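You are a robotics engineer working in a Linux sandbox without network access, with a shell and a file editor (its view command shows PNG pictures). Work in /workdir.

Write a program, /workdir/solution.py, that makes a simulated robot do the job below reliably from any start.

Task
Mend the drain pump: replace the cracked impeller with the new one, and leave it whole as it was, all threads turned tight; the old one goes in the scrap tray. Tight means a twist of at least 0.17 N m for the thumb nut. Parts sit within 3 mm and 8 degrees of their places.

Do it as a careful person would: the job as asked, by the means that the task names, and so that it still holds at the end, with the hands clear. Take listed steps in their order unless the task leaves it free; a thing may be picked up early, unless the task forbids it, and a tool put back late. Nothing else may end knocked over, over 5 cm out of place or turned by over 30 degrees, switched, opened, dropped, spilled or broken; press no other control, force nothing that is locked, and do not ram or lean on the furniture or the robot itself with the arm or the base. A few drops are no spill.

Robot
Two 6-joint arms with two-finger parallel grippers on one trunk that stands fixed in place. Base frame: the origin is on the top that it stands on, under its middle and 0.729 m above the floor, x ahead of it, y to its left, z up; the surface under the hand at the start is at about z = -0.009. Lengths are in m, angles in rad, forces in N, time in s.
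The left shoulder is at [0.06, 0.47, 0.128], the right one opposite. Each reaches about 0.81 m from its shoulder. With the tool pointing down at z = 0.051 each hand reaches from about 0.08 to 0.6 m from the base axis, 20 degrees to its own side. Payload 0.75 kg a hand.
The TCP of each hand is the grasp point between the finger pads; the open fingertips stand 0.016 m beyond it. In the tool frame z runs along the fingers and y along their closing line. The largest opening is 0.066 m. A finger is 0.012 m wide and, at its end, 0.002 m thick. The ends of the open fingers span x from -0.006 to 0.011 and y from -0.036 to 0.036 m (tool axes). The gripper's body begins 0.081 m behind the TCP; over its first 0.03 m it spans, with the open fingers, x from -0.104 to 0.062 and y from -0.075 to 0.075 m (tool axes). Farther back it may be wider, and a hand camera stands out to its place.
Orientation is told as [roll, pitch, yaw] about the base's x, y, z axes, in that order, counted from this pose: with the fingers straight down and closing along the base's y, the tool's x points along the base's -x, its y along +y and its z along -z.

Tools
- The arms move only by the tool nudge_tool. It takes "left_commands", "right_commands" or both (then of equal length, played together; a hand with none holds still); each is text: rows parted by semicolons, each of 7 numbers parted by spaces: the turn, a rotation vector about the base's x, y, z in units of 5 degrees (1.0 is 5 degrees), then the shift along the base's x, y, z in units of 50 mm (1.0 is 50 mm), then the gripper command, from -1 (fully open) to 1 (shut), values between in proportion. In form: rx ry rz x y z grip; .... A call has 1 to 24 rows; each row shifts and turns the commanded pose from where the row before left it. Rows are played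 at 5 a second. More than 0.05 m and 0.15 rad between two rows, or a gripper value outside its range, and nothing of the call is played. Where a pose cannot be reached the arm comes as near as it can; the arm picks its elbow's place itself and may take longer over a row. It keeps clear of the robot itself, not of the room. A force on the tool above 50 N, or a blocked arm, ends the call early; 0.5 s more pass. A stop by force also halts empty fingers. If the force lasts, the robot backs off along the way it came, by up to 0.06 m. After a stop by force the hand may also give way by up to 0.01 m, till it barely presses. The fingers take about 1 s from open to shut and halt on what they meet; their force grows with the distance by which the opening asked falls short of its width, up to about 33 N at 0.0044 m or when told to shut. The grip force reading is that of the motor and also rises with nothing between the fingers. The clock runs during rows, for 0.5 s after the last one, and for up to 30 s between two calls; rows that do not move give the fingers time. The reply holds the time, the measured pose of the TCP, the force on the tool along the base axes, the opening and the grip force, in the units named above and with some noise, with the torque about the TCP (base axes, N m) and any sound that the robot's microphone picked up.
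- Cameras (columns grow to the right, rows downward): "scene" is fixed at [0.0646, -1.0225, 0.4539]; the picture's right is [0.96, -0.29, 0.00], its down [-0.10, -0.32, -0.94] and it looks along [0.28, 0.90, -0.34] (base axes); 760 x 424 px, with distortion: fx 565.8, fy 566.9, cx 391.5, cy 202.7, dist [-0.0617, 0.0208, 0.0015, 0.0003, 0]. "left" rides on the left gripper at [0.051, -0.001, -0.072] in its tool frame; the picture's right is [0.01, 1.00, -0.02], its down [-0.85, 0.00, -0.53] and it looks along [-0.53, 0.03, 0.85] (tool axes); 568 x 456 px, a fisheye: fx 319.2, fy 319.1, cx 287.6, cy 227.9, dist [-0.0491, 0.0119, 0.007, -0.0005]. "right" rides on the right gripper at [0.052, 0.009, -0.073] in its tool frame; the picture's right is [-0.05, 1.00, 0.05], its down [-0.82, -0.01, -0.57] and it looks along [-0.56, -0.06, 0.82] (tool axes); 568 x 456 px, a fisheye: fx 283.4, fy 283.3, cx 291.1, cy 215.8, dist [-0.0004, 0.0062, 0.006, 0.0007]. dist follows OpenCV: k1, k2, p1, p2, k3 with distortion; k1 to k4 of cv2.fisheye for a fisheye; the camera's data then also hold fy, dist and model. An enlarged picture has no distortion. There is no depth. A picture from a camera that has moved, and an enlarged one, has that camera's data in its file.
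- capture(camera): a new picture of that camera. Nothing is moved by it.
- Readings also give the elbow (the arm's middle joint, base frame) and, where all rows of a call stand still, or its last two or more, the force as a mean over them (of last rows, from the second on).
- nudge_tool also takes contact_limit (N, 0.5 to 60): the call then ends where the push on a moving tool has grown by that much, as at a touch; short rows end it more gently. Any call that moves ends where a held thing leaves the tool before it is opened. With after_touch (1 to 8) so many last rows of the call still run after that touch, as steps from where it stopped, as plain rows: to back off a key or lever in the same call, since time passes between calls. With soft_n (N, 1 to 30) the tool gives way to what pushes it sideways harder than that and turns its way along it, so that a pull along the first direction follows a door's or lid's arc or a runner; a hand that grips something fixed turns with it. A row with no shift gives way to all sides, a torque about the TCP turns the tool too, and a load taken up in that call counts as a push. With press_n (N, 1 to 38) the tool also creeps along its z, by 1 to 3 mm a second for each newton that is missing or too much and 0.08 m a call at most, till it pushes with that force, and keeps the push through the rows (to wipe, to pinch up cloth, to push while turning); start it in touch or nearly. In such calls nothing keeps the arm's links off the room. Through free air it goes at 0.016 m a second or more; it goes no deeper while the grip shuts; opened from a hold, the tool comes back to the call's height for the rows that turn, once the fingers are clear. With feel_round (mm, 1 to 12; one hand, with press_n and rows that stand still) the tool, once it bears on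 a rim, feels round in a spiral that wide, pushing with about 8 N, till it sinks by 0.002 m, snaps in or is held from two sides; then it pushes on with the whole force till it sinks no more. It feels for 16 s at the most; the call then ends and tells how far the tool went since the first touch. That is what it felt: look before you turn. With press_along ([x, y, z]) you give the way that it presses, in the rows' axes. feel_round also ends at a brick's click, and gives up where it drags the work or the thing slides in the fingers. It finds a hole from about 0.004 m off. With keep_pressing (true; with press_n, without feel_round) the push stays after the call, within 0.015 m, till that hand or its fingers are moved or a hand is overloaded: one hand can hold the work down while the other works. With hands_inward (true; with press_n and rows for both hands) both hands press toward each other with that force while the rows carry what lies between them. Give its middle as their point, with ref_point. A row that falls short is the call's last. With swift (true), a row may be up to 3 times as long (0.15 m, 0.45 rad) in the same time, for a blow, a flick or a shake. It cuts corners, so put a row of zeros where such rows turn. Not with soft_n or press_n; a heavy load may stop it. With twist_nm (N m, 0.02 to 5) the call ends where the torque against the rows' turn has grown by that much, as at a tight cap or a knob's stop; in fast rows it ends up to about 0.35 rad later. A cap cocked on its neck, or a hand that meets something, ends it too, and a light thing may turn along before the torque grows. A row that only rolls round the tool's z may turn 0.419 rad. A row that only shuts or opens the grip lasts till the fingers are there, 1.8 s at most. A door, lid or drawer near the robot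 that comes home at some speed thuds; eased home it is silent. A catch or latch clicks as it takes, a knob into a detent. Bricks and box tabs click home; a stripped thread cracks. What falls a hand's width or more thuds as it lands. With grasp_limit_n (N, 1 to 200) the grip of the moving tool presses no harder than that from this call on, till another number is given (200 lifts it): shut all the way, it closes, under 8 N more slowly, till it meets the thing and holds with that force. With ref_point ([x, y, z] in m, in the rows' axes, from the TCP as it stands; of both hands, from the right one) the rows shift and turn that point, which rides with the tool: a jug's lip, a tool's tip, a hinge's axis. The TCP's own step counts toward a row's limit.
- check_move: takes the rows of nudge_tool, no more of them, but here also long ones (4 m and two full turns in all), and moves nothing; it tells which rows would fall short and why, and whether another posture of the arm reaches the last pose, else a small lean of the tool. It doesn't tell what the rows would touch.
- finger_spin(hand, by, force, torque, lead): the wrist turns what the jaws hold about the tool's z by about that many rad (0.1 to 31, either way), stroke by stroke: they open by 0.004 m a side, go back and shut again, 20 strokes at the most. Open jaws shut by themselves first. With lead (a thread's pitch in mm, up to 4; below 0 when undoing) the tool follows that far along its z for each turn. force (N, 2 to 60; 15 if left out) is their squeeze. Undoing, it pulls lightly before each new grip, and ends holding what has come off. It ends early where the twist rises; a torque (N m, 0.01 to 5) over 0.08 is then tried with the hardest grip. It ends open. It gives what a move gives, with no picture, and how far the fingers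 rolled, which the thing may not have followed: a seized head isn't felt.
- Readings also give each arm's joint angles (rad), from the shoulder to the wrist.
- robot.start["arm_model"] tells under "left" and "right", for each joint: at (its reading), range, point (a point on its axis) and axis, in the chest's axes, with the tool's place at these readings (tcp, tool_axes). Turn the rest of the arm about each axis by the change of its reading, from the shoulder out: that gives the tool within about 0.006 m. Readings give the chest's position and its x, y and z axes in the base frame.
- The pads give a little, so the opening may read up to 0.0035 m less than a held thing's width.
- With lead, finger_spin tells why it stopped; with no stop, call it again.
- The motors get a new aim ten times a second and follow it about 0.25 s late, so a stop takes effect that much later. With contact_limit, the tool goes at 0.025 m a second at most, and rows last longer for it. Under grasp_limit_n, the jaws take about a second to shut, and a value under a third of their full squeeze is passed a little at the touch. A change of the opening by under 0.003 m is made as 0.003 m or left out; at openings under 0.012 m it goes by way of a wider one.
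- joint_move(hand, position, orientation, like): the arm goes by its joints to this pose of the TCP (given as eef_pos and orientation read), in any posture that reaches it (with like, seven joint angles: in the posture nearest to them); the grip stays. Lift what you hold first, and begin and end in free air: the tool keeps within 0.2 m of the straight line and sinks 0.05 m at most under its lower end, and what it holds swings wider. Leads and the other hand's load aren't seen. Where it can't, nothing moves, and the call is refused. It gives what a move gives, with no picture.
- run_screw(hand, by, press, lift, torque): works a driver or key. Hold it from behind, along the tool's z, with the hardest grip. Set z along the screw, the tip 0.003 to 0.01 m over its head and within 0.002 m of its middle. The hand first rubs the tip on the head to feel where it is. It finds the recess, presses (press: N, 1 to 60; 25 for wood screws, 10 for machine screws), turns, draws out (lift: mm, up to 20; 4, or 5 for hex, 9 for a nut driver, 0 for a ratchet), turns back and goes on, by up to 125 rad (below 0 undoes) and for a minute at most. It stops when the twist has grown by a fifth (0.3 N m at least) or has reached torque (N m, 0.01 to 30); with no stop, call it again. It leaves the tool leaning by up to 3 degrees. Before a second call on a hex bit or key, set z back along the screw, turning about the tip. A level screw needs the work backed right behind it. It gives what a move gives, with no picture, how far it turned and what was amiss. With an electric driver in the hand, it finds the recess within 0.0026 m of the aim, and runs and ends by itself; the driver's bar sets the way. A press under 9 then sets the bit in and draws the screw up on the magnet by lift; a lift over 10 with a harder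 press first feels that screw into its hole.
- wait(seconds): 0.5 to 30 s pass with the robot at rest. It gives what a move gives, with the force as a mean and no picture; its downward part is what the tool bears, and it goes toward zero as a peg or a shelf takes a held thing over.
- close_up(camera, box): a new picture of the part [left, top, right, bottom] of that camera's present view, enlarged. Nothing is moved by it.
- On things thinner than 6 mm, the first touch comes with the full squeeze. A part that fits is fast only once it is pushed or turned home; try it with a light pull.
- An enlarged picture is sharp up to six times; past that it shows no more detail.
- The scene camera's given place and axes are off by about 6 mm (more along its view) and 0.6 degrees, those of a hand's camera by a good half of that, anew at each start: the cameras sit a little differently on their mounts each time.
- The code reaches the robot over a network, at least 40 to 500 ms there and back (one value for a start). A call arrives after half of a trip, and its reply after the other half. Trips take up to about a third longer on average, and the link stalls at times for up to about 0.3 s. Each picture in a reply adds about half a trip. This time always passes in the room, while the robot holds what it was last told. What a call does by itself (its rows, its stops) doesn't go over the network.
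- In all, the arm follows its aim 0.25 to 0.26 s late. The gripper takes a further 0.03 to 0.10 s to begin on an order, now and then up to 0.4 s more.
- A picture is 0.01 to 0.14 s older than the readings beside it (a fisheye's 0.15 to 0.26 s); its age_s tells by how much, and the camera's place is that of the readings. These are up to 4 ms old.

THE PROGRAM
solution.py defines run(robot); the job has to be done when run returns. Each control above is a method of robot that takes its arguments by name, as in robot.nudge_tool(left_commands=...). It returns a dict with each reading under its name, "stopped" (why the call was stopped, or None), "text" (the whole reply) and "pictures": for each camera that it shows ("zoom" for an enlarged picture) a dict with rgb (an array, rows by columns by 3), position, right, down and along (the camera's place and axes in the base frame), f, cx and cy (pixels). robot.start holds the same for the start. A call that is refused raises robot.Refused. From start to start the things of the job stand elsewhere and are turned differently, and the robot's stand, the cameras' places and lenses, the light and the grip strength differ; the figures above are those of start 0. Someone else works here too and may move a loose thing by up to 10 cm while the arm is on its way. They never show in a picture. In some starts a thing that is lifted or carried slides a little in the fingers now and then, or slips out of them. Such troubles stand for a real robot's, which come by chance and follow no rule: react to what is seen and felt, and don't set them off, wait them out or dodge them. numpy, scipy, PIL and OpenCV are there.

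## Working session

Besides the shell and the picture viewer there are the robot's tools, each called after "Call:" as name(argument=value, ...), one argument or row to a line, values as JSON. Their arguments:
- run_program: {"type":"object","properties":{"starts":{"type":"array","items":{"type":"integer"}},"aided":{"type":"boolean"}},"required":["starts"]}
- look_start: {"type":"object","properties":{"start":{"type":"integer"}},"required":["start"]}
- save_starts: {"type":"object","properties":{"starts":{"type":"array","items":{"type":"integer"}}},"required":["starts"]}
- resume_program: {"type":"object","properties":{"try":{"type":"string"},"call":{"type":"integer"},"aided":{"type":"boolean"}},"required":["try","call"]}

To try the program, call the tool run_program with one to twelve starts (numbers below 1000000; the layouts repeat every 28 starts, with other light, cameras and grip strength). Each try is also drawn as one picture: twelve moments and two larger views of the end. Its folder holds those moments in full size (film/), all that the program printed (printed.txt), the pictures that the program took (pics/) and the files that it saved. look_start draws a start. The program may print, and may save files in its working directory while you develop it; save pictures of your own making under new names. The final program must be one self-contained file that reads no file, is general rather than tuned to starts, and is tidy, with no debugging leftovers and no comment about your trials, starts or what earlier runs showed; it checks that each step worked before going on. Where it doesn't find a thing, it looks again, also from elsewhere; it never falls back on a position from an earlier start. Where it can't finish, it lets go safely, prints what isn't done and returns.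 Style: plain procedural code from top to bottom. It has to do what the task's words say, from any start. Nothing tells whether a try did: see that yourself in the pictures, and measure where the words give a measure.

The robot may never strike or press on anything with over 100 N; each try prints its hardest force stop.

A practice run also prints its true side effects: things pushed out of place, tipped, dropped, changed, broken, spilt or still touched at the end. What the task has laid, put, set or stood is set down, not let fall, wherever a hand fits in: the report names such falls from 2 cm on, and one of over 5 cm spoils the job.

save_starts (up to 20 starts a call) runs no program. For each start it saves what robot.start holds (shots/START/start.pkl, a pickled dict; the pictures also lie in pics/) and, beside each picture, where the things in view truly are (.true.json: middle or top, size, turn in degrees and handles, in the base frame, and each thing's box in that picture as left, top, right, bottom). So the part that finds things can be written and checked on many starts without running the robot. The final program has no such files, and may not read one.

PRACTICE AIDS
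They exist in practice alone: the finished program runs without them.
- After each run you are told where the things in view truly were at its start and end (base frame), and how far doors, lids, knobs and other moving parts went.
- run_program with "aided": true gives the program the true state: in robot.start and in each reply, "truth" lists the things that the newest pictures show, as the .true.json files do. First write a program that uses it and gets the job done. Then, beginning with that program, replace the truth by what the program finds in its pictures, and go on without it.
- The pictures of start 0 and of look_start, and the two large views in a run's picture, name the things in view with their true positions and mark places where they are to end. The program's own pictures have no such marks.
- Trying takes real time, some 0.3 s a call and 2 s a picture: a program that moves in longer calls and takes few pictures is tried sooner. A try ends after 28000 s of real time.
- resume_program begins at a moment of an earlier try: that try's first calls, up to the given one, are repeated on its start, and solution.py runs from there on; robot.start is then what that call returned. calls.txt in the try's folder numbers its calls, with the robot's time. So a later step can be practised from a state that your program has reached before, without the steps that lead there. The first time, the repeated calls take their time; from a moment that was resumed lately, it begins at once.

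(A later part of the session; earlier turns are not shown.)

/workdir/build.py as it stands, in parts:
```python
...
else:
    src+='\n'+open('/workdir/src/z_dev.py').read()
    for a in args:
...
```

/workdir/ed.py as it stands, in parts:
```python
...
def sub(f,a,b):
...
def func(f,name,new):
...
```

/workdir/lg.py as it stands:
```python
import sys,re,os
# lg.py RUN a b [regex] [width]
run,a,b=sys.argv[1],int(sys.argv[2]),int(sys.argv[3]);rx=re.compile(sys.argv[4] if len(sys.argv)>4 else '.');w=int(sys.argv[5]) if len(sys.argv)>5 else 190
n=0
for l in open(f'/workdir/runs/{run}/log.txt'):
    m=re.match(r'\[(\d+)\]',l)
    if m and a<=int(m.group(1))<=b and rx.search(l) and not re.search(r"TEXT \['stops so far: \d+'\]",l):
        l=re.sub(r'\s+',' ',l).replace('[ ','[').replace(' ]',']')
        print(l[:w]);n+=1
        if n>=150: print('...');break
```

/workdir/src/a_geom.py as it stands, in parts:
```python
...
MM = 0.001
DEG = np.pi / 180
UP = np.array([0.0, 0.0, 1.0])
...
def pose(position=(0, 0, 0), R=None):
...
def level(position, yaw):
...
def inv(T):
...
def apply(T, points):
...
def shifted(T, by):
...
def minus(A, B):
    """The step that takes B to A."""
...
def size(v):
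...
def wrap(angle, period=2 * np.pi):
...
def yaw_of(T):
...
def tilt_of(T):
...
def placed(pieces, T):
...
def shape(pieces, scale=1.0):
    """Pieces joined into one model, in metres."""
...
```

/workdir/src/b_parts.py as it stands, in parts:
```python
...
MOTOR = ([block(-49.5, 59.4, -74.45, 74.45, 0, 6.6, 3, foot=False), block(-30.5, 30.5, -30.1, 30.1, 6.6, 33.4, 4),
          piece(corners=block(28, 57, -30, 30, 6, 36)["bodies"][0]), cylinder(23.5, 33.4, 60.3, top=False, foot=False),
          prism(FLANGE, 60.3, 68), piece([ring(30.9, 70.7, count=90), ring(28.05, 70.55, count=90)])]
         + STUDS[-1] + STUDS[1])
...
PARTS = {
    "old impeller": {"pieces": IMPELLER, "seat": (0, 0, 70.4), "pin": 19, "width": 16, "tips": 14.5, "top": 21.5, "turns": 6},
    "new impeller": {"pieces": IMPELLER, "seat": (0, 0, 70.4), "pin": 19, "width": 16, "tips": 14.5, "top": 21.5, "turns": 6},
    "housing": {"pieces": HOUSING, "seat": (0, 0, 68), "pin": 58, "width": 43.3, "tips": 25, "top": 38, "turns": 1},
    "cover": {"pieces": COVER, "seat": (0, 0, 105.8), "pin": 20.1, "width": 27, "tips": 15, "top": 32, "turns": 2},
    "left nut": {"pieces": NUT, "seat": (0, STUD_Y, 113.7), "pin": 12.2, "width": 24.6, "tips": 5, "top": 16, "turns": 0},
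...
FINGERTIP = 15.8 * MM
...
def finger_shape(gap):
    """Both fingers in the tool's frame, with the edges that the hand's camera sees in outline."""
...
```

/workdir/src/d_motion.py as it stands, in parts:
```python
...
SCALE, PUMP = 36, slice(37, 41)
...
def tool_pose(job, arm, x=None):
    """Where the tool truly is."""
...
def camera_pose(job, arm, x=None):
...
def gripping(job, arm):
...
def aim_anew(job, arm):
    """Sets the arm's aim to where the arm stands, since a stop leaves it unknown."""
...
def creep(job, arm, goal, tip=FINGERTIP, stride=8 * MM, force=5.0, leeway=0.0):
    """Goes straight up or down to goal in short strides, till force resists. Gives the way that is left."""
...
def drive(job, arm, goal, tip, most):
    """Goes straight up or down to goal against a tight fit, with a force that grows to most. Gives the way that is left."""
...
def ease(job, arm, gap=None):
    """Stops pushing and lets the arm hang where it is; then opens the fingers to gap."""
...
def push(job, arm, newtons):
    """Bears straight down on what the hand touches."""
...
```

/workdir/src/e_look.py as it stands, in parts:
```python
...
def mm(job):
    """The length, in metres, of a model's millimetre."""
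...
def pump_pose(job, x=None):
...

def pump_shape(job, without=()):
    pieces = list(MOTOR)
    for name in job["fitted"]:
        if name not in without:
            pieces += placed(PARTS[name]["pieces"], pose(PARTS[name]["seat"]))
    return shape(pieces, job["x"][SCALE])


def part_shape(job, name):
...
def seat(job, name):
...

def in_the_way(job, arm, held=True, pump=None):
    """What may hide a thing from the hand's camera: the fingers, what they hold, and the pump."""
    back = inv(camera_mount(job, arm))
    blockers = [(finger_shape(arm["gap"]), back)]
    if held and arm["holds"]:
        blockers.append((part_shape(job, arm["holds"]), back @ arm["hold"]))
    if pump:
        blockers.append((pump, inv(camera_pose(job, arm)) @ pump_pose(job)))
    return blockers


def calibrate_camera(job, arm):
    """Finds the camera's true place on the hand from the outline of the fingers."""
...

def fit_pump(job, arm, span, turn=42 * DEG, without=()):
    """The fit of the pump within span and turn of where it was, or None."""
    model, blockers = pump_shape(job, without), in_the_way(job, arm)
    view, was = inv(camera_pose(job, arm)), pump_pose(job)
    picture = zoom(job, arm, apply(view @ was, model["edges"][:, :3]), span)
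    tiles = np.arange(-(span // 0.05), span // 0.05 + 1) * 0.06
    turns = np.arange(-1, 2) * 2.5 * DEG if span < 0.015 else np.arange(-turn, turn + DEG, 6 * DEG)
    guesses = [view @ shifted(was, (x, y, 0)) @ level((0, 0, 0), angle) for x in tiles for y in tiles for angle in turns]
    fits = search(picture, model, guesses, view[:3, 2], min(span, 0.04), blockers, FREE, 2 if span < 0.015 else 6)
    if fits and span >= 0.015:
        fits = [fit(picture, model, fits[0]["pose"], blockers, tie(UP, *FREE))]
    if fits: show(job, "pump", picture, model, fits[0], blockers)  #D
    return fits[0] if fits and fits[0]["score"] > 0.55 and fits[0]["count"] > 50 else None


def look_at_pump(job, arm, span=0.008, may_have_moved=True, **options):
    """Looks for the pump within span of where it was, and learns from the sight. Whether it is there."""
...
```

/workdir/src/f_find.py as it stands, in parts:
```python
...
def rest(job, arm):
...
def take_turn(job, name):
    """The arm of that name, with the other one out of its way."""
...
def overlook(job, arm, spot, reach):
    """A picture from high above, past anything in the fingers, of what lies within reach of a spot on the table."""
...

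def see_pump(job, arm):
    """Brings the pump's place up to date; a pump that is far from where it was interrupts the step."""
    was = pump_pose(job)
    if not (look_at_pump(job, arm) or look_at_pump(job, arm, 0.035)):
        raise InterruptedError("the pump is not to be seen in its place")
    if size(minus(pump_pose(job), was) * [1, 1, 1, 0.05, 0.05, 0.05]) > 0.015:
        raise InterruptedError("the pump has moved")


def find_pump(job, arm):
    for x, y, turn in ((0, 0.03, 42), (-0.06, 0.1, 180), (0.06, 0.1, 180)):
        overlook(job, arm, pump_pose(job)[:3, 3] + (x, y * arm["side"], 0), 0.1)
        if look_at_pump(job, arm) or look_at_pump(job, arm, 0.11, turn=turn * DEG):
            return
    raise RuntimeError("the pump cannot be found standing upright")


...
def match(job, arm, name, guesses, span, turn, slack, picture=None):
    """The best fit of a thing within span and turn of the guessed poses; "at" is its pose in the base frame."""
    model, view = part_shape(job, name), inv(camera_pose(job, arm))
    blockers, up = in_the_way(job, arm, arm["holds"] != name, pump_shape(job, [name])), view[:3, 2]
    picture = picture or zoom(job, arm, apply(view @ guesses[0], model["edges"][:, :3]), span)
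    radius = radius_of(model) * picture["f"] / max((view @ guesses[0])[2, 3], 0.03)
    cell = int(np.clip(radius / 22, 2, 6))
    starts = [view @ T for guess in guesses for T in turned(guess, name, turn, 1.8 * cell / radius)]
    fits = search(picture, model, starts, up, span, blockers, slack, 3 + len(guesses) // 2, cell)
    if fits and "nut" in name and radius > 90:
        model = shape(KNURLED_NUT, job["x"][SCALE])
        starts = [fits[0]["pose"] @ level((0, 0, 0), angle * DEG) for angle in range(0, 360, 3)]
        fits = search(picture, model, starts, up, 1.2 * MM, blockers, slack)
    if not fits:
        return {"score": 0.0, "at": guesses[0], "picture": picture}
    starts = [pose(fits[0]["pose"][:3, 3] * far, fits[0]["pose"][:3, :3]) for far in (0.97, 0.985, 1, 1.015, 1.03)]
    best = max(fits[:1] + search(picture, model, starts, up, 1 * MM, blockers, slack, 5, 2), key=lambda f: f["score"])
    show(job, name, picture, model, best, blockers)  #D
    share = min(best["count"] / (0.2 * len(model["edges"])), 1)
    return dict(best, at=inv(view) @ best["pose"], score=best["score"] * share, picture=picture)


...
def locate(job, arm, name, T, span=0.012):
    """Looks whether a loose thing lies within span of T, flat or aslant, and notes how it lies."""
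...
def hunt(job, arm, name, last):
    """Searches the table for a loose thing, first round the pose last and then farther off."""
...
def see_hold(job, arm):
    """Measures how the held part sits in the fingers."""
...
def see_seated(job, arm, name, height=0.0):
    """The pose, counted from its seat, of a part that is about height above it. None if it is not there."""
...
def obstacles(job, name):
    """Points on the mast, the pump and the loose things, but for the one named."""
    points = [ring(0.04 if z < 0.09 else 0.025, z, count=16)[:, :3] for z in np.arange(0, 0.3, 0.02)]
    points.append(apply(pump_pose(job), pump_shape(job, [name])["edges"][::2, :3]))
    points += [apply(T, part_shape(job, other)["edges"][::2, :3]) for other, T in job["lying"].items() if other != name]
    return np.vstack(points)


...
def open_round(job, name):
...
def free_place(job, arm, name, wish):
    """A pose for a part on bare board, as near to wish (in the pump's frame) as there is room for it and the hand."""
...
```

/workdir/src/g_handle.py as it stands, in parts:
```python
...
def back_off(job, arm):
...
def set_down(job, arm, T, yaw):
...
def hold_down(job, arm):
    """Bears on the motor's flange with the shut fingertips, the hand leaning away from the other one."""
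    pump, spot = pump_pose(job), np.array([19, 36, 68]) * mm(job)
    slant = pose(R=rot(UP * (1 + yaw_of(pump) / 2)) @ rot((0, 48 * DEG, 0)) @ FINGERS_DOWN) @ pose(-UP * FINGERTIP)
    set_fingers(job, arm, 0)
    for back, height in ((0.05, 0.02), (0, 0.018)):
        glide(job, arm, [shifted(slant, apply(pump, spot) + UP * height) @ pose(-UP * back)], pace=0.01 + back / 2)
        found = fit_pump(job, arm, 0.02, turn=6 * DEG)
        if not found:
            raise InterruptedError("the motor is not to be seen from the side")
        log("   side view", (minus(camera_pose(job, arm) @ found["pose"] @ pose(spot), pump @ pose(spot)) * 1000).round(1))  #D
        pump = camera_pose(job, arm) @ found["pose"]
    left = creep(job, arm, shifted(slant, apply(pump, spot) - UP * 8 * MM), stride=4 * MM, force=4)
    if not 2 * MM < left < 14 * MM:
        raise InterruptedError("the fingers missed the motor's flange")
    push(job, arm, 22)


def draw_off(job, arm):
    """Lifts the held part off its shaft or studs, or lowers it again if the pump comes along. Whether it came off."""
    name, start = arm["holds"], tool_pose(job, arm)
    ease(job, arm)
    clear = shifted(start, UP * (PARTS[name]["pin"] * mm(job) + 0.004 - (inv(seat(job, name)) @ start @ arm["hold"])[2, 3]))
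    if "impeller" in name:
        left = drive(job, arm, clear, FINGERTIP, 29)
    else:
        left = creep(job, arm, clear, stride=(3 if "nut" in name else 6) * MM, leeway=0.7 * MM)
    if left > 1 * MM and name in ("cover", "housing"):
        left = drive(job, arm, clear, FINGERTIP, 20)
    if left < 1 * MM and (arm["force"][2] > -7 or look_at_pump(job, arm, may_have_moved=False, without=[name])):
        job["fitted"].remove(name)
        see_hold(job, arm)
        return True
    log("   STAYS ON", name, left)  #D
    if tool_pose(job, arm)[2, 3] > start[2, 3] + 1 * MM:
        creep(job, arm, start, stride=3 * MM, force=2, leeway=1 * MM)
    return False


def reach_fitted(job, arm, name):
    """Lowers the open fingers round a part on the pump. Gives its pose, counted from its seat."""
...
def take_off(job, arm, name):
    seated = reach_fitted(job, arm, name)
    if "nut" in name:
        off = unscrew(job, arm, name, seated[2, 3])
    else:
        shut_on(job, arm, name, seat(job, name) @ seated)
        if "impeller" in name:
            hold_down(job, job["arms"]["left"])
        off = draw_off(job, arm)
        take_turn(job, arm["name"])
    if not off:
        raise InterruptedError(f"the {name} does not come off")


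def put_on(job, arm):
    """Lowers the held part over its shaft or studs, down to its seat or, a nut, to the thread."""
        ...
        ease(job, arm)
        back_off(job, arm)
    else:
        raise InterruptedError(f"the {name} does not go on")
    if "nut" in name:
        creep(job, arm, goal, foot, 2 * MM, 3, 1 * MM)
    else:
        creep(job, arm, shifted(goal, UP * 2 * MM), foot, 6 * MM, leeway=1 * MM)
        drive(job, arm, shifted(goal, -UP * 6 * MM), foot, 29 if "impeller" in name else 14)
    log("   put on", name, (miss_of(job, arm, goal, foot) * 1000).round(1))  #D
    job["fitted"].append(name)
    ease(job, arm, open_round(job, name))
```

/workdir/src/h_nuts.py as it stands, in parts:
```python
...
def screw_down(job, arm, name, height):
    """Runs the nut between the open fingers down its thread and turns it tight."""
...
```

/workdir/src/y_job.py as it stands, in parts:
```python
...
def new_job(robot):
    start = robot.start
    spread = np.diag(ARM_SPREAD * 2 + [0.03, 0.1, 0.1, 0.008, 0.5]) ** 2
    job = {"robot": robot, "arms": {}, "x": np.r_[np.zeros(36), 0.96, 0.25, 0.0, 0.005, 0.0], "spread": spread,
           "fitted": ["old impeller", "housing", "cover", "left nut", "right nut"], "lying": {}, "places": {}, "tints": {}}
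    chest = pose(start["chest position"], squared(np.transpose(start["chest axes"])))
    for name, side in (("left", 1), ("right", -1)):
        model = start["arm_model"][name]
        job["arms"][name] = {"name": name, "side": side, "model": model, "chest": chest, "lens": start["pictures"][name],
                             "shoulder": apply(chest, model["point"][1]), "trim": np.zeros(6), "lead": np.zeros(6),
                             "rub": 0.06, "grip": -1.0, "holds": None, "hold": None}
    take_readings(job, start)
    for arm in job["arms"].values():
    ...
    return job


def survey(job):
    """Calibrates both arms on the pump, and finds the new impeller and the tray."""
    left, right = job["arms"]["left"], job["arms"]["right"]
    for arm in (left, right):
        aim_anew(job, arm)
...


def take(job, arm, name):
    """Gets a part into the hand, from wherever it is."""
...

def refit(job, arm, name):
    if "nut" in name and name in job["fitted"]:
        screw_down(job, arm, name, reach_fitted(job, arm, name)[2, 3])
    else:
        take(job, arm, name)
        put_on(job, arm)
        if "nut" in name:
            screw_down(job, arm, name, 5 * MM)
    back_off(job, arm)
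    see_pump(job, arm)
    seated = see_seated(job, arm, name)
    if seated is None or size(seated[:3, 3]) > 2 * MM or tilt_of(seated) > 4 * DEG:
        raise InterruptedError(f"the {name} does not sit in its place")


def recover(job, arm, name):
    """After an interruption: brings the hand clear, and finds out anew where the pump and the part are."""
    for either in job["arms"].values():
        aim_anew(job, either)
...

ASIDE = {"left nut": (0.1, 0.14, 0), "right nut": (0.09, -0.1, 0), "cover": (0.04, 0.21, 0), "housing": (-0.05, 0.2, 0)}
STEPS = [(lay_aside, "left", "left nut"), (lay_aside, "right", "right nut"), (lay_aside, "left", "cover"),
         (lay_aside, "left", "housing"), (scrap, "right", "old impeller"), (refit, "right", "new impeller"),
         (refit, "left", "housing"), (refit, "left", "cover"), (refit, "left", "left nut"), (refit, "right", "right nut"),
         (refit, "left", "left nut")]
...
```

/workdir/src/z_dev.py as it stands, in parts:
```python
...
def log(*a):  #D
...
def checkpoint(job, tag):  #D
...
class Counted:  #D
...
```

View /workdir/v/a.jpg

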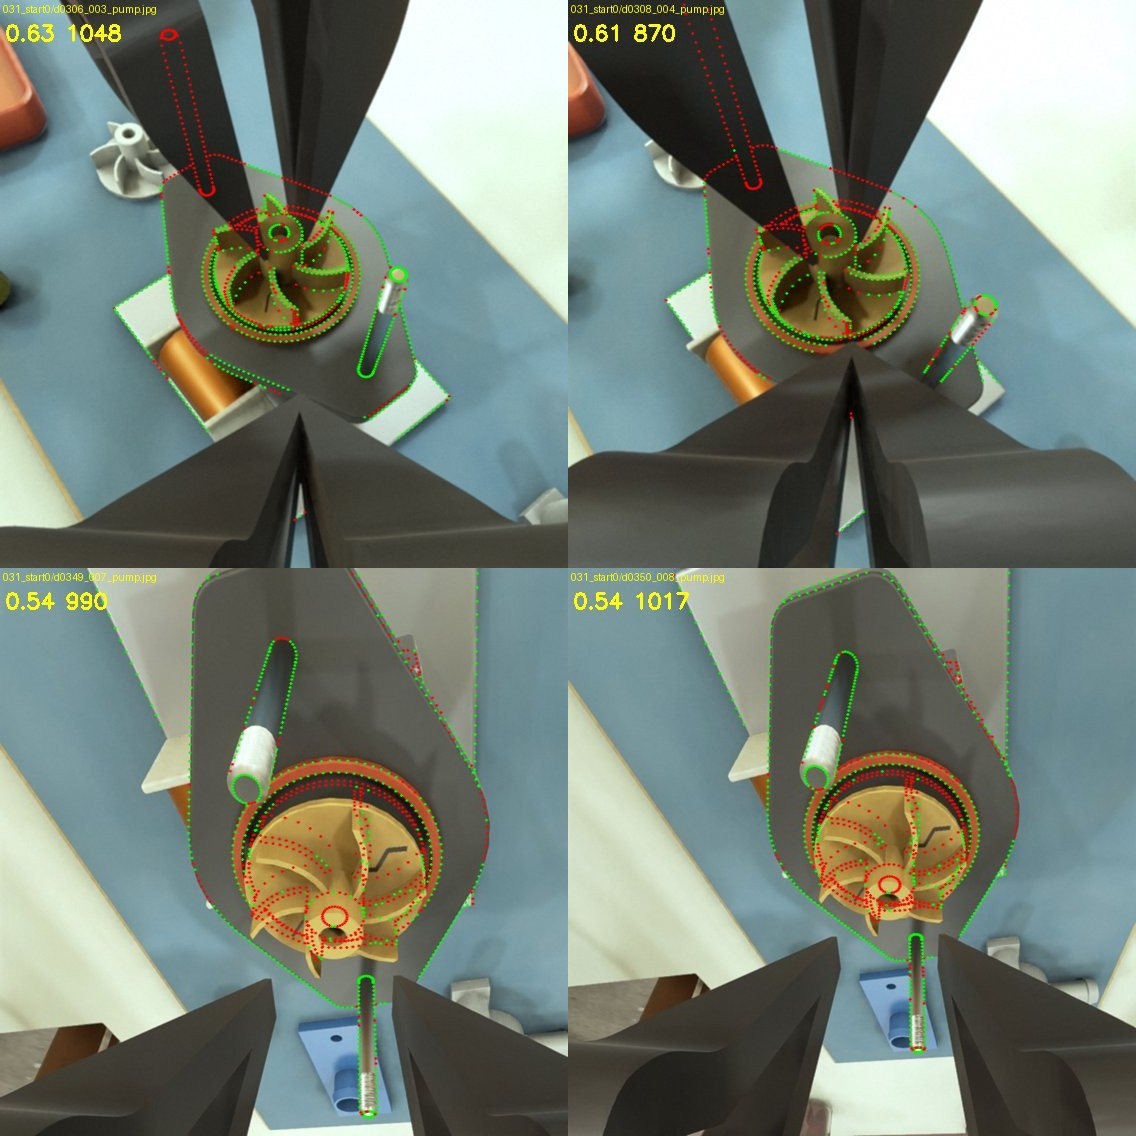

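```bash
cd /workdir && ls runs/028_start19 | grep -v '^d0' ; cat runs/028_start19/printed.txt; python3 lg.py 028_start19 0 2000 'locate (tray|new)|CHECKPOINT|TROUBLE|heard| way new' 150; ls runs/028_start19/film
```

```text
calls.txt
d1000_139_left_nut.jpg
d1004_140_right_nut.jpg
d1013_141_right_nut.jpg
d1015_142_pump.jpg
d1017_143_right_nut.jpg
d1033_144_right_nut.jpg
d1042_145_right_nut.jpg
d1051_146_right_nut.jpg
d1061_147_right_nut.jpg
d1070_148_right_nut.jpg
d1082_149_right_nut.jpg
d1120_150_right_nut.jpg
d1152_151_pump.jpg
d1178_152_pump.jpg
d1204_153_pump.jpg
d1210_154_pump.jpg
d1234_155_pump.jpg
d1248_156_pump.jpg
d1254_157_pump.jpg
d1268_158_pump.jpg
d1290_159_pump.jpg
d1303_160_pump.jpg
d1311_161_pump.jpg
d1312_162_pump.jpg
d1325_163_right_nut.jpg
d1326_164_pump.jpg
d1327_165_pump.jpg
d1336_166_pump.jpg
d1337_167_pump.jpg
d1340_168_pump.jpg
d1341_169_pump.jpg
d1344_170_pump.jpg
d1345_171_pump.jpg
film
film.png
log.txt
log2.txt
pics
printed.txt
solution.py
states.pkl
trace.pkl
views.pkl
housing: stopped in row 4 (left hand): the held thing left the tool; the commanded pose is now the measured one
housing: stopped in row 6 (left hand): the held thing left the tool; the commanded pose is now the measured one
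left nut: the left nut slipped out of the fingers
left nut: stopped in row 2 (left hand): the held thing left the tool; the commanded pose is now the measured one
left nut: stopped in row 2 (left hand): the held thing left the tool; the commanded pose is now the measured one
right nut: the pump is not to be seen in its place
Not done: the pump cannot be found standing upright
[22] locate new impeller 0.82 [0.1173 -0.1096 0.012] yaw 20.2 tilt 26.6 
[25] locate tray 0.83 [0.3228 -0.2756 0.0063] yaw 0.4 tilt 3.1 
[35] CHECKPOINT s0 real 60 s 
[136] CHECKPOINT s1 real 317 s 
[232] CHECKPOINT s2 real 556 s 
[265] CHECKPOINT s3 real 605 s 
[283] TROUBLE housing stopped in row 4 (left hand): the held thing left the tool; the commanded pose is now the measured one 
[283] CHECKPOINT r3.1 real 630 s 
[327] CHECKPOINT s4 real 702 s 
[356] locate tray 0.91 [0.3154 -0.2793 0.003] yaw -0.3 tilt 11.2 
[369] CHECKPOINT s5 real 769 s 
[369] way new impeller [9.6 -0.987 0. 0.017] usual 1.41 
[372] locate new impeller 0.82 [0.1194 -0.1097 0.0142] yaw 20.0 tilt 25.8 
[419] CHECKPOINT s6 real 865 s 
[431] TROUBLE housing stopped in row 6 (left hand): the held thing left the tool; the commanded pose is now the measured one 
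[431] CHECKPOINT r6.1 real 889 s 
[497] CHECKPOINT s7 real 1010 s 
[534] CHECKPOINT s8 real 1074 s 
[789] TROUBLE left nut the left nut slipped out of the fingers 
[789] CHECKPOINT r8.1 real 1763 s 
[875] TROUBLE left nut stopped in row 2 (left hand): the held thing left the tool; the commanded pose is now the measured one 
[875] CHECKPOINT r8.2 real 1998 s 
[956] TROUBLE left nut stopped in row 2 (left hand): the held thing left the tool; the commanded pose is now the measured one 
[956] CHECKPOINT r8.3 real 2238 s 
[1000] CHECKPOINT s9 real 2347 s 
[1327] TROUBLE right nut the pump is not to be seen in its place 
[1327] CHECKPOINT r9.1 real 3482 s 
[1345] CHECKPOINT end real 3528 s 
00_0s.png
01_58s.png
02_106s.png
03_186s.png
04_292s.png
05_458s.png
06_662s.png
07_818s.png
08_1008s.png
09_1307s.png
10_1613s.png
11_1912s.png
```

```bash
cd /workdir && ls runs/028_start19 | grep -E 'd0(02[2-5]|35|36|37|38)'; python3 mont.py v/a.jpg 3 0.7 $(ls runs/028_start19/d0025*tray* runs/028_start19/d035* runs/028_start19/d036* runs/028_start19/d037*) runs/028_start19/film/05* runs/028_start19/film/06* runs/028_start19/film/07*; python3 lg.py 028_start19 354 385 'creep|set down|glide|settle' 120
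```

```text
d0022_009_new_impeller.jpg
d0022_010_new_impeller.jpg
d0024_011_hunt_tray.jpg
d0025_012_tray.jpg
d0353_060_old_impeller.jpg
d0356_061_tray.jpg
d0358_062_old_impeller.jpg
d0369_063_old_impeller.jpg
d0372_064_new_impeller.jpg
d0386_065_new_impeller.jpg
d0389_066_pump.jpg
[354] glide right miss [-1.1 0.4 -4.2] lead [-1. -1. 1. 1. 1. 1.] [-7. -11. -4. 1. 6. 12.] trim [-5. -4. 10. 9. -14. -0.
[357] glide right miss [-1.6 -0.1 -1.8] lead [1. 1. 1. 0.9 -1. -1.] [-2. 5. 6. 7. -3. -13.] trim [-6. -4. 7. 9. -12. 2.]
[359] creep [0.5 -0.7 -19.9 7.3 0.4 -12.7] behind 0.0 F [0.5 0.5 1.8] 
[360] creep [0.3 -1.2 -10.6 5.6 0.8 -12.4] behind 0.7 F [0.4 0.4 1.6] 
[361] creep [1. -0.6 -2.9 7.4 -1.5 -15.2] behind 0.0 F [1.4 0.8 1.2] 
[362] creep [-0.2 0. -1.2 7.4 -1.4 -15.1] behind 0.8 F [0.9 2.2 1.9] 
[363] creep [0.1 0.5 -0.2 7.5 -1.4 -15.1] behind 1.0 F [0.3 1.9 2.] 
[364] creep [-0.2 0. -19.1 6. 0.9 -15.] behind 0.0 F [0.7 0.4 1.6] 
[365] creep [-0.8 0.2 -18.3 6. 1. -17.] behind 1.7 F [-2. -0.7 8.4] 
[366] creep [-0.9 0.1 -18.3 4.1 1.4 -16.9] behind 4.1 F [-2.4 -1.2 16.2] 
[366] set down [1. -0.1 -1.7] 
[368] glide right miss [1.4 -1.8 -0.9] lead [-0.4 -1. -1. 1. 1. -1.] [-1. -10. -10. 13. 5. -13.] trim [-8. -6. 5. 10. -1
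[371] glide right miss [-2.7 3.7 -1.7] lead [1. 1. 1. -1. -1. 1.] [15. 8. 15. -33. 20. 30.] trim [-8. -5. 5. 14. -11. -2
[373] glide right miss [-2.9 -1.1 -1.2] lead [-0.2 1. 1. -1. -1. 1.] [4. 22. -5. -25. 23. 27.] trim [-5. -6. 7. 10. -8. 
[374] glide right miss [-2.2 -0.5 -0.6] lead [1. 1. 1. -1. -1. 1.] [9. 18. 1. -23. 15. 17.] trim [-4. -3. 3. 7. -4. 5.] 
[375] glide right miss [-2.5 0.4 -1.1] lead [1. 1. 1. -1. -1. 1.] [7. 14. 3. -20. 15. 17.] trim [-2. -1. 1. 3. -0. 8.] 
[376] creep [1.3 0.6 -22. -8. -21.8 -7.7] behind 0.2 F [-0.8 0.7 1.6] 
[377] creep [0.5 -0.5 -13.1 -7.9 -21.7 -9.5] behind 0.3 F [-0.7 2.3 1.3] 
[378] creep [0.4 0. -5.3 -7.8 -21.7 -9.3] behind 0.4 F [0.7 0.7 2.3] 
[379] creep [-0.5 -0.3 -0.9 -7.7 -21.7 -9.2] behind 0.0 F [-0.8 0.8 2.] 
[380] creep [-0.7 1. -0. -6. -20.8 -3.2] behind 0.0 F [-0.3 1.3 1.4] 
[380] settle [-0.7 1. -0. -6. -20.8 -3.2] 
[381] settle [-0.8 1.1 0.6 1.7 0.4 -24.9] 
[382] settle [1. -1.1 0.6 -7.2 -0.3 -32.8] 
[383] settle [-0.5 -0.1 -0.2 -2.6 7.9 -30.1] 
[385] glide right miss [-1.3 -0. -0.6] lead [-0.9 -1. -1. 1. 1. -1.] [0. -3. -14. -12. 15. 6.] trim [-2. -0. -1. -1. 3. 
```

View /workdir/v/a.jpg

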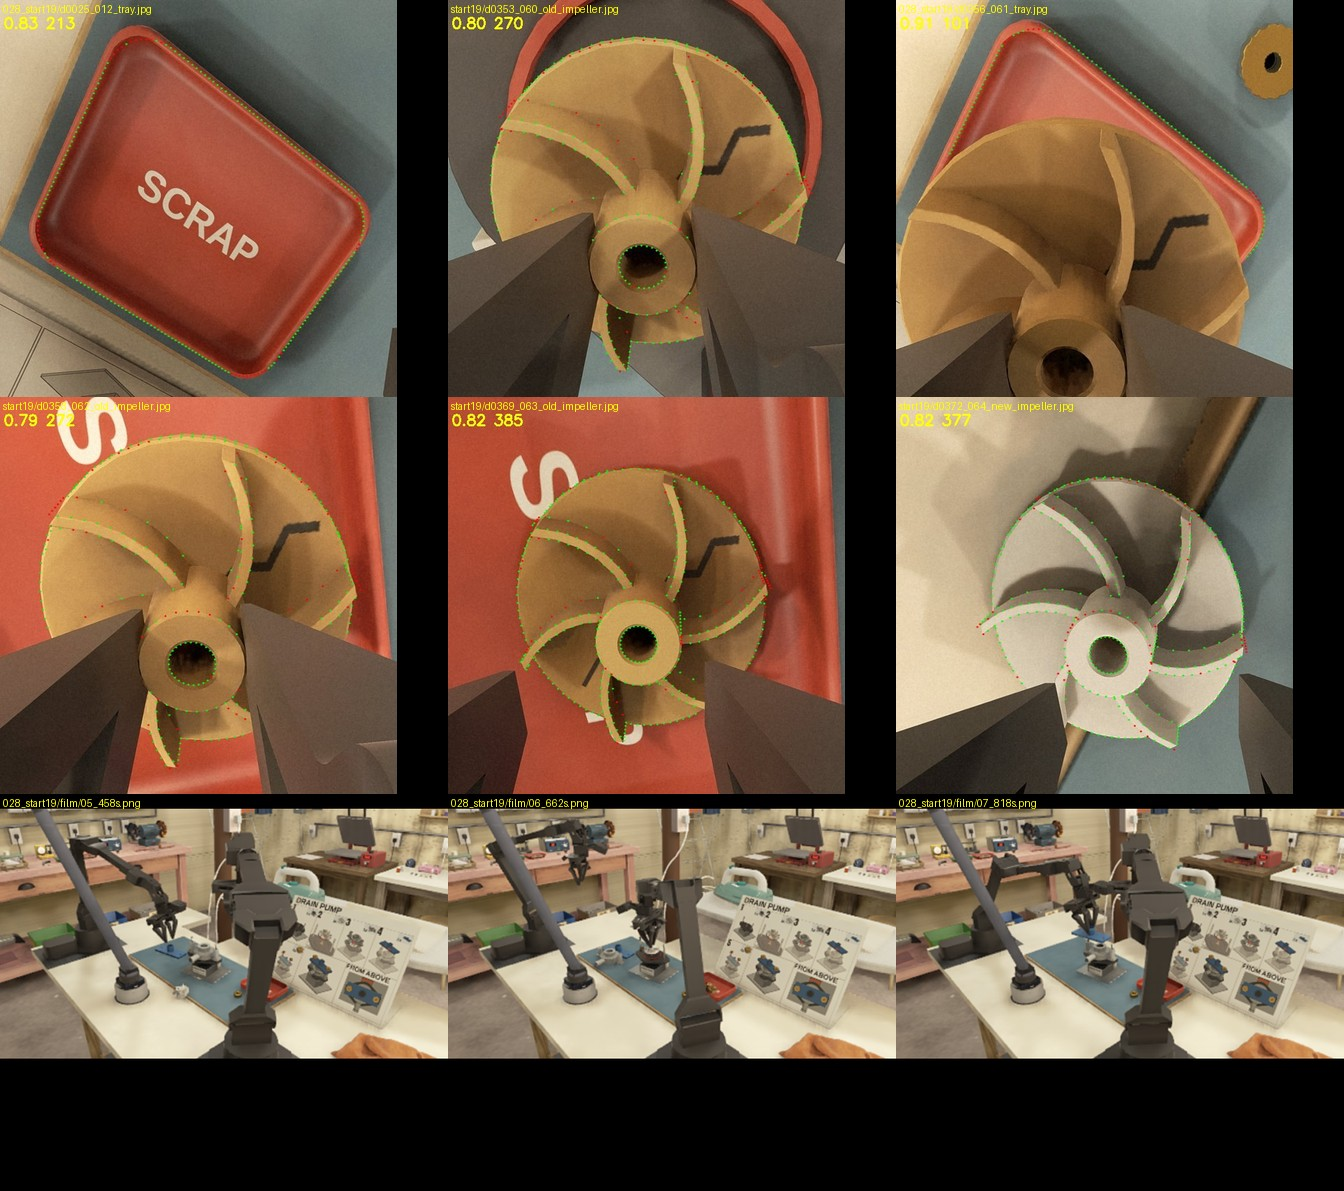

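```bash
cd /workdir && python3 mont.py v/a.jpg 3 0.7 runs/028_start19/film/10* runs/028_start19/film/11* runs/028_start19/d1336* runs/028_start19/d1341* runs/028_start19/d1345* runs/028_start19/d1015*
```

```text
(no output)
```

View /workdir/v/a.jpg

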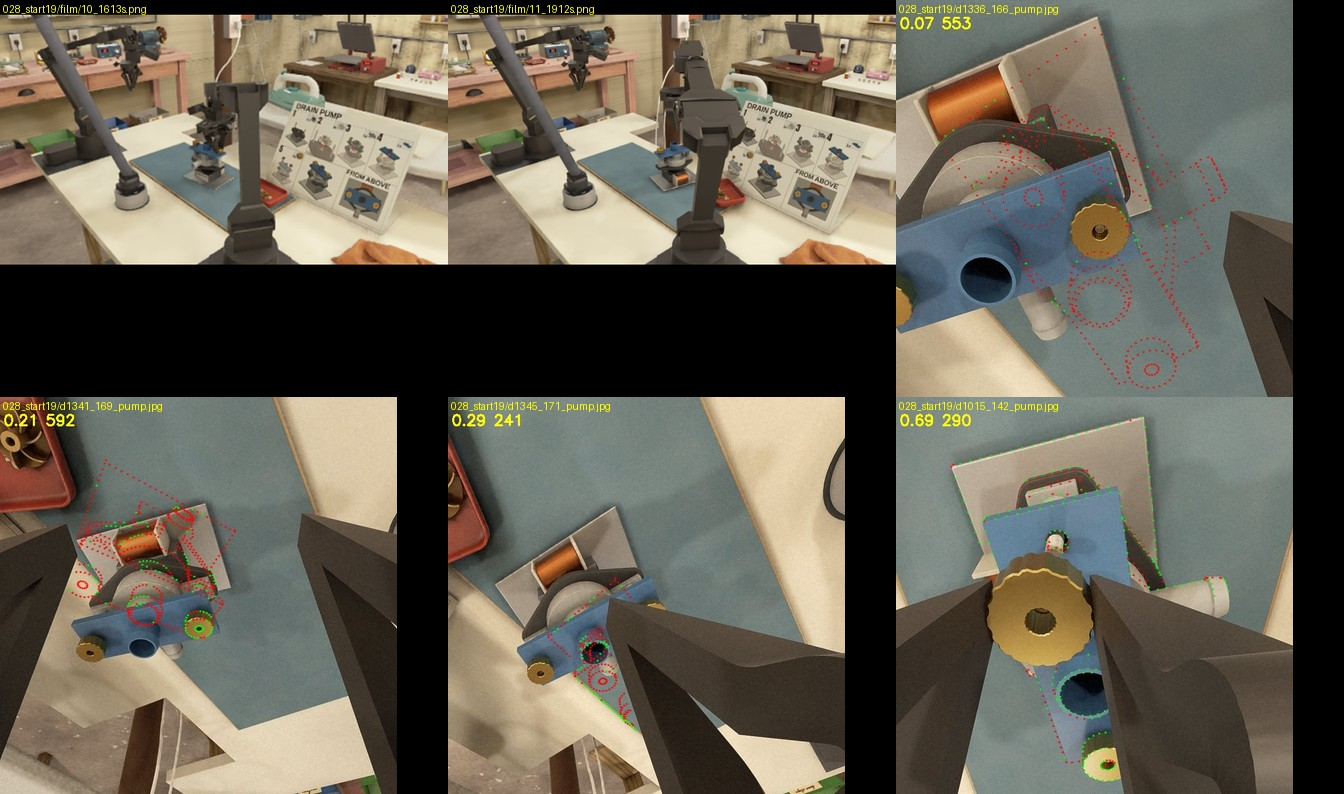

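```bash
cd /workdir && cp -r src bak/src_032 && cat > e1.py <<'EOF'
from ed import *
func('e_look.py','pump_shape','''
def pump_shape(job, without=None, vague=None):
    """The motor with what is fitted to it. An impeller, which may turn, and the vague part only hide what is behind them."""
    pieces = list(MOTOR)
    for name, part in PARTS.items():
        if name != without and name in job["fitted"] + [vague]:
            own = placed(part["pieces"], pose(part["seat"]))
            pieces += [dict(p, edges=[], sides=[]) for p in own] if name == vague or "impeller" in name else own
    return shape(pieces, job["x"][SCALE])
''')
func('e_look.py','in_the_way','''
def in_the_way(job, arm, held=True, pump=None):
    """What may hide a thing from the hand's camera: the fingers nearby, what they hold, and the pump."""
    view = inv(camera_pose(job, arm))
    blockers = [(finger_shape(either["gap"]), view @ tool_pose(job, either)) for either in job["arms"].values()
                if size(minus(either["read"], arm["read"])[:3]) < 0.15]
    if held and arm["holds"]:
        blockers.append((part_shape(job, arm["holds"]), view @ tool_pose(job, arm) @ arm["hold"]))
    if pump:
        blockers.append((pump, view @ pump_pose(job)))
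    return blockers
''')
sub('e_look.py','turn=42 * DEG, without=()):','turn=42 * DEG, vague=None):')
sub('e_look.py','pump_shape(job, without), in_the_way','pump_shape(job, vague=vague), in_the_way')
sub('f_find.py','''def see_pump(job, arm):''','''def sight_pump(job, arm, span, turn=42 * DEG):
    """Looks for the pump in its place, then within span and turn of it, then without trusting the part that is worked on."""
    return look_at_pump(job, arm) or any(look_at_pump(job, arm, span, turn=turn, vague=vague) for vague in (None, job["part"]))


def see_pump(job, arm):''')
sub('f_find.py','if not (look_at_pump(job, arm) or look_at_pump(job, arm, 0.035)):','if not sight_pump(job, arm, 0.035):')
sub('f_find.py','if look_at_pump(job, arm) or look_at_pump(job, arm, 0.11, turn=turn * DEG):','if sight_pump(job, arm, 0.11, turn * DEG):')
sub('f_find.py','arm["holds"] != name, pump_shape(job, [name]))','arm["holds"] != name, pump_shape(job, name))')
sub('f_find.py','pump_shape(job, [name])["edges"]','pump_shape(job, name)["edges"]')
func('g_handle.py','draw_off','''
def draw_off(job, arm):
    """Lifts the held part off its shaft or studs, or lowers it again if the pump comes along. Whether it came off."""
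    name, start = arm["holds"], tool_pose(job, arm)
    ease(job, arm)
    clear = shifted(start, UP * (PARTS[name]["pin"] * mm(job) + 0.004 - (inv(seat(job, name)) @ start @ arm["hold"])[2, 3]))
    if "impeller" in name:
        left = drive(job, arm, clear, FINGERTIP, 47)
    else:
        left = creep(job, arm, clear, stride=(3 if "nut" in name else 6) * MM, leeway=0.7 * MM)
    if left > 1 * MM and name in ("cover", "housing"):
        left = drive(job, arm, clear, FINGERTIP, 20)
    job["fitted"].remove(name)
    if left < 1 * MM and (arm["force"][2] > -7 or look_at_pump(job, arm, may_have_moved=False)):
        return True
    job["fitted"].append(name)
    log("   STAYS ON", name, left)  #D
    if tool_pose(job, arm)[2, 3] > start[2, 3] + 1 * MM:
        creep(job, arm, start, stride=3 * MM, force=2, leeway=1 * MM)
    return False
''')
sub('g_handle.py','''        raise InterruptedError(f"the {name} does not come off")
''','''        raise InterruptedError(f"the {name} does not come off")
    see_hold(job, arm)
''')
sub('g_handle.py','push(job, arm, 22)','push(job, arm, 24)')
sub('g_handle.py','29 if "impeller" in name else 14','32 if "impeller" in name else 14')
sub('y_job.py','"lying": {}, "places": {}, "tints": {}}','"part": None,\n           "lying": {}, "places": {}, "tints": {}}')
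func('y_job.py','scrap','''
def see_tray(job, arm):
    overlook(job, arm, job["lying"]["tray"][:3, 3], 0.1)
    if not locate(job, arm, "tray", job["lying"]["tray"]):
        hunt(job, arm, "tray", job["lying"]["tray"])
    return level(job["lying"]["tray"][:3, 3], yaw_of(job["lying"]["tray"]))


def scrap(job, arm, name):
    take(job, arm, name)
    tray = see_tray(job, arm)
    floor = np.r_[tray[:2, 3] - (0.008, 0), pump_pose(job)[2, 3] + 0.004]
    set_down(job, arm, level(floor, 0), np.pi / 2 + wrap(yaw_of(tray), np.pi))
    if (np.abs(apply(inv(see_tray(job, arm)), job["lying"][name][:3, 3])) > (0.028, 0.043, 0.016)).any():
        raise InterruptedError(f"the {name} does not lie in the tray")
''')
func('y_job.py','refit','''
def refit(job, arm, name):
    if "nut" in name and name in job["fitted"]:
        screw_down(job, arm, name, reach_fitted(job, arm, name)[2, 3])
    else:
        take(job, arm, name)
        put_on(job, arm)
        if "nut" in name:
            screw_down(job, arm, name, 5 * MM)
    back_off(job, arm)
    see_pump(job, arm)
    seated = see_seated(job, arm, name)
    if seated is None:
        raise InterruptedError(f"the {name} is not to be seen in its place")
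    if seated[2, 3] > 2 * MM or tilt_of(seated) > 4 * DEG:
        take_off(job, arm, name)
        raise InterruptedError(f"the {name} did not go home")
''')
sub('y_job.py','''ASIDE = {''','''def let_go(job, arm):
    """Frees the hand and brings it clear: a loose part is set down on the board, one on the pump stays there."""
    name = arm["holds"]
    if name and name not in job["fitted"] and gripping(job, arm):
        set_down(job, arm, *free_place(job, arm, name, (0, 0.14 * arm["side"], 0)))
    elif name:
        ease(job, arm, open_round(job, name))
    rest(job, arm)


ASIDE = {''')
func('y_job.py','run','''
def carry_out(job, step, arm, name):
    """Does one step, and takes it up again after an interruption."""
    job["part"] = name
    for attempt in range(6):
        try:
            if attempt:
                checkpoint(job, "r%d.%d" % (job["done"], attempt))  #D
                recover(job, arm, name)
            step(job, take_turn(job, arm["name"]), name)
            return
        except (InterruptedError, job["robot"].Refused) as trouble:
            print(f"Interrupted at the {name}: {trouble}")
            log("TROUBLE", name, trouble)  #D
    raise RuntimeError(f"too many interruptions at the {name}")


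def stand_clear(job):
    for arm in job["arms"].values():
        for _ in range(3):
            try:
                aim_anew(job, arm)
                let_go(job, arm)
                break
            except (RuntimeError, InterruptedError, job["robot"].Refused) as trouble:
                print(f"The {arm['name']} hand is not clear yet: {trouble}")


def run(robot):
    robot = Counted(robot)  #D
    job, to_do = new_job(robot), list(STEPS)
    to_do = to_do[job.setdefault("done", 0):]  #D
    try:
        survey(job)
        while to_do:
            job["done"] = len(STEPS) - len(to_do); checkpoint(job, "s%d" % job["done"])  #D
            step, side, name = to_do[0]
            carry_out(job, step, job["arms"][side], name)
            del to_do[0]
        print("The new impeller is in, the pump is closed with both nuts tight, and the old impeller lies in the tray.")
    except (RuntimeError, InterruptedError, robot.Refused) as trouble:
        print(f"Stopped: {trouble}. Not done:", ", ".join(f"{step.__name__.replace('_', ' ')} the {name}" for step, _, name in to_do))
    checkpoint(job, "end")  #D
    after_job(job)  #D
    stand_clear(job)
''')
sub('y_job.py','''    left, right = job["arms"]["left"], job["arms"]["right"]
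''','''    if "tray" in job["lying"]: return  #D
    left, right = job["arms"]["left"], job["arms"]["right"]
''')
open('src/z_dev.py','a').write('def after_job(job): pass  #D\n')
EOF
python3 e1.py && python3 build.py && grep -n "pump_shape(" src/*.py | cut -c1-150
```

```text
src/e_look.py:18:def pump_shape(job, without=None, vague=None):
src/e_look.py:112:    model, blockers = pump_shape(job, vague=vague), in_the_way(job, arm)
src/f_find.py:82:    blockers, up = in_the_way(job, arm, arm["holds"] != name, pump_shape(job, name)), view[:3, 2]
src/f_find.py:139:        view, blockers = inv(camera_pose(job, arm)), in_the_way(job, arm, pump=pump_shape(job))
src/f_find.py:194:    points.append(apply(pump_pose(job), pump_shape(job, name)["edges"][::2, :3]))
src/f_find.py:248:    for model, T in in_the_way(job, arm, pump=pump_shape(job)):
```

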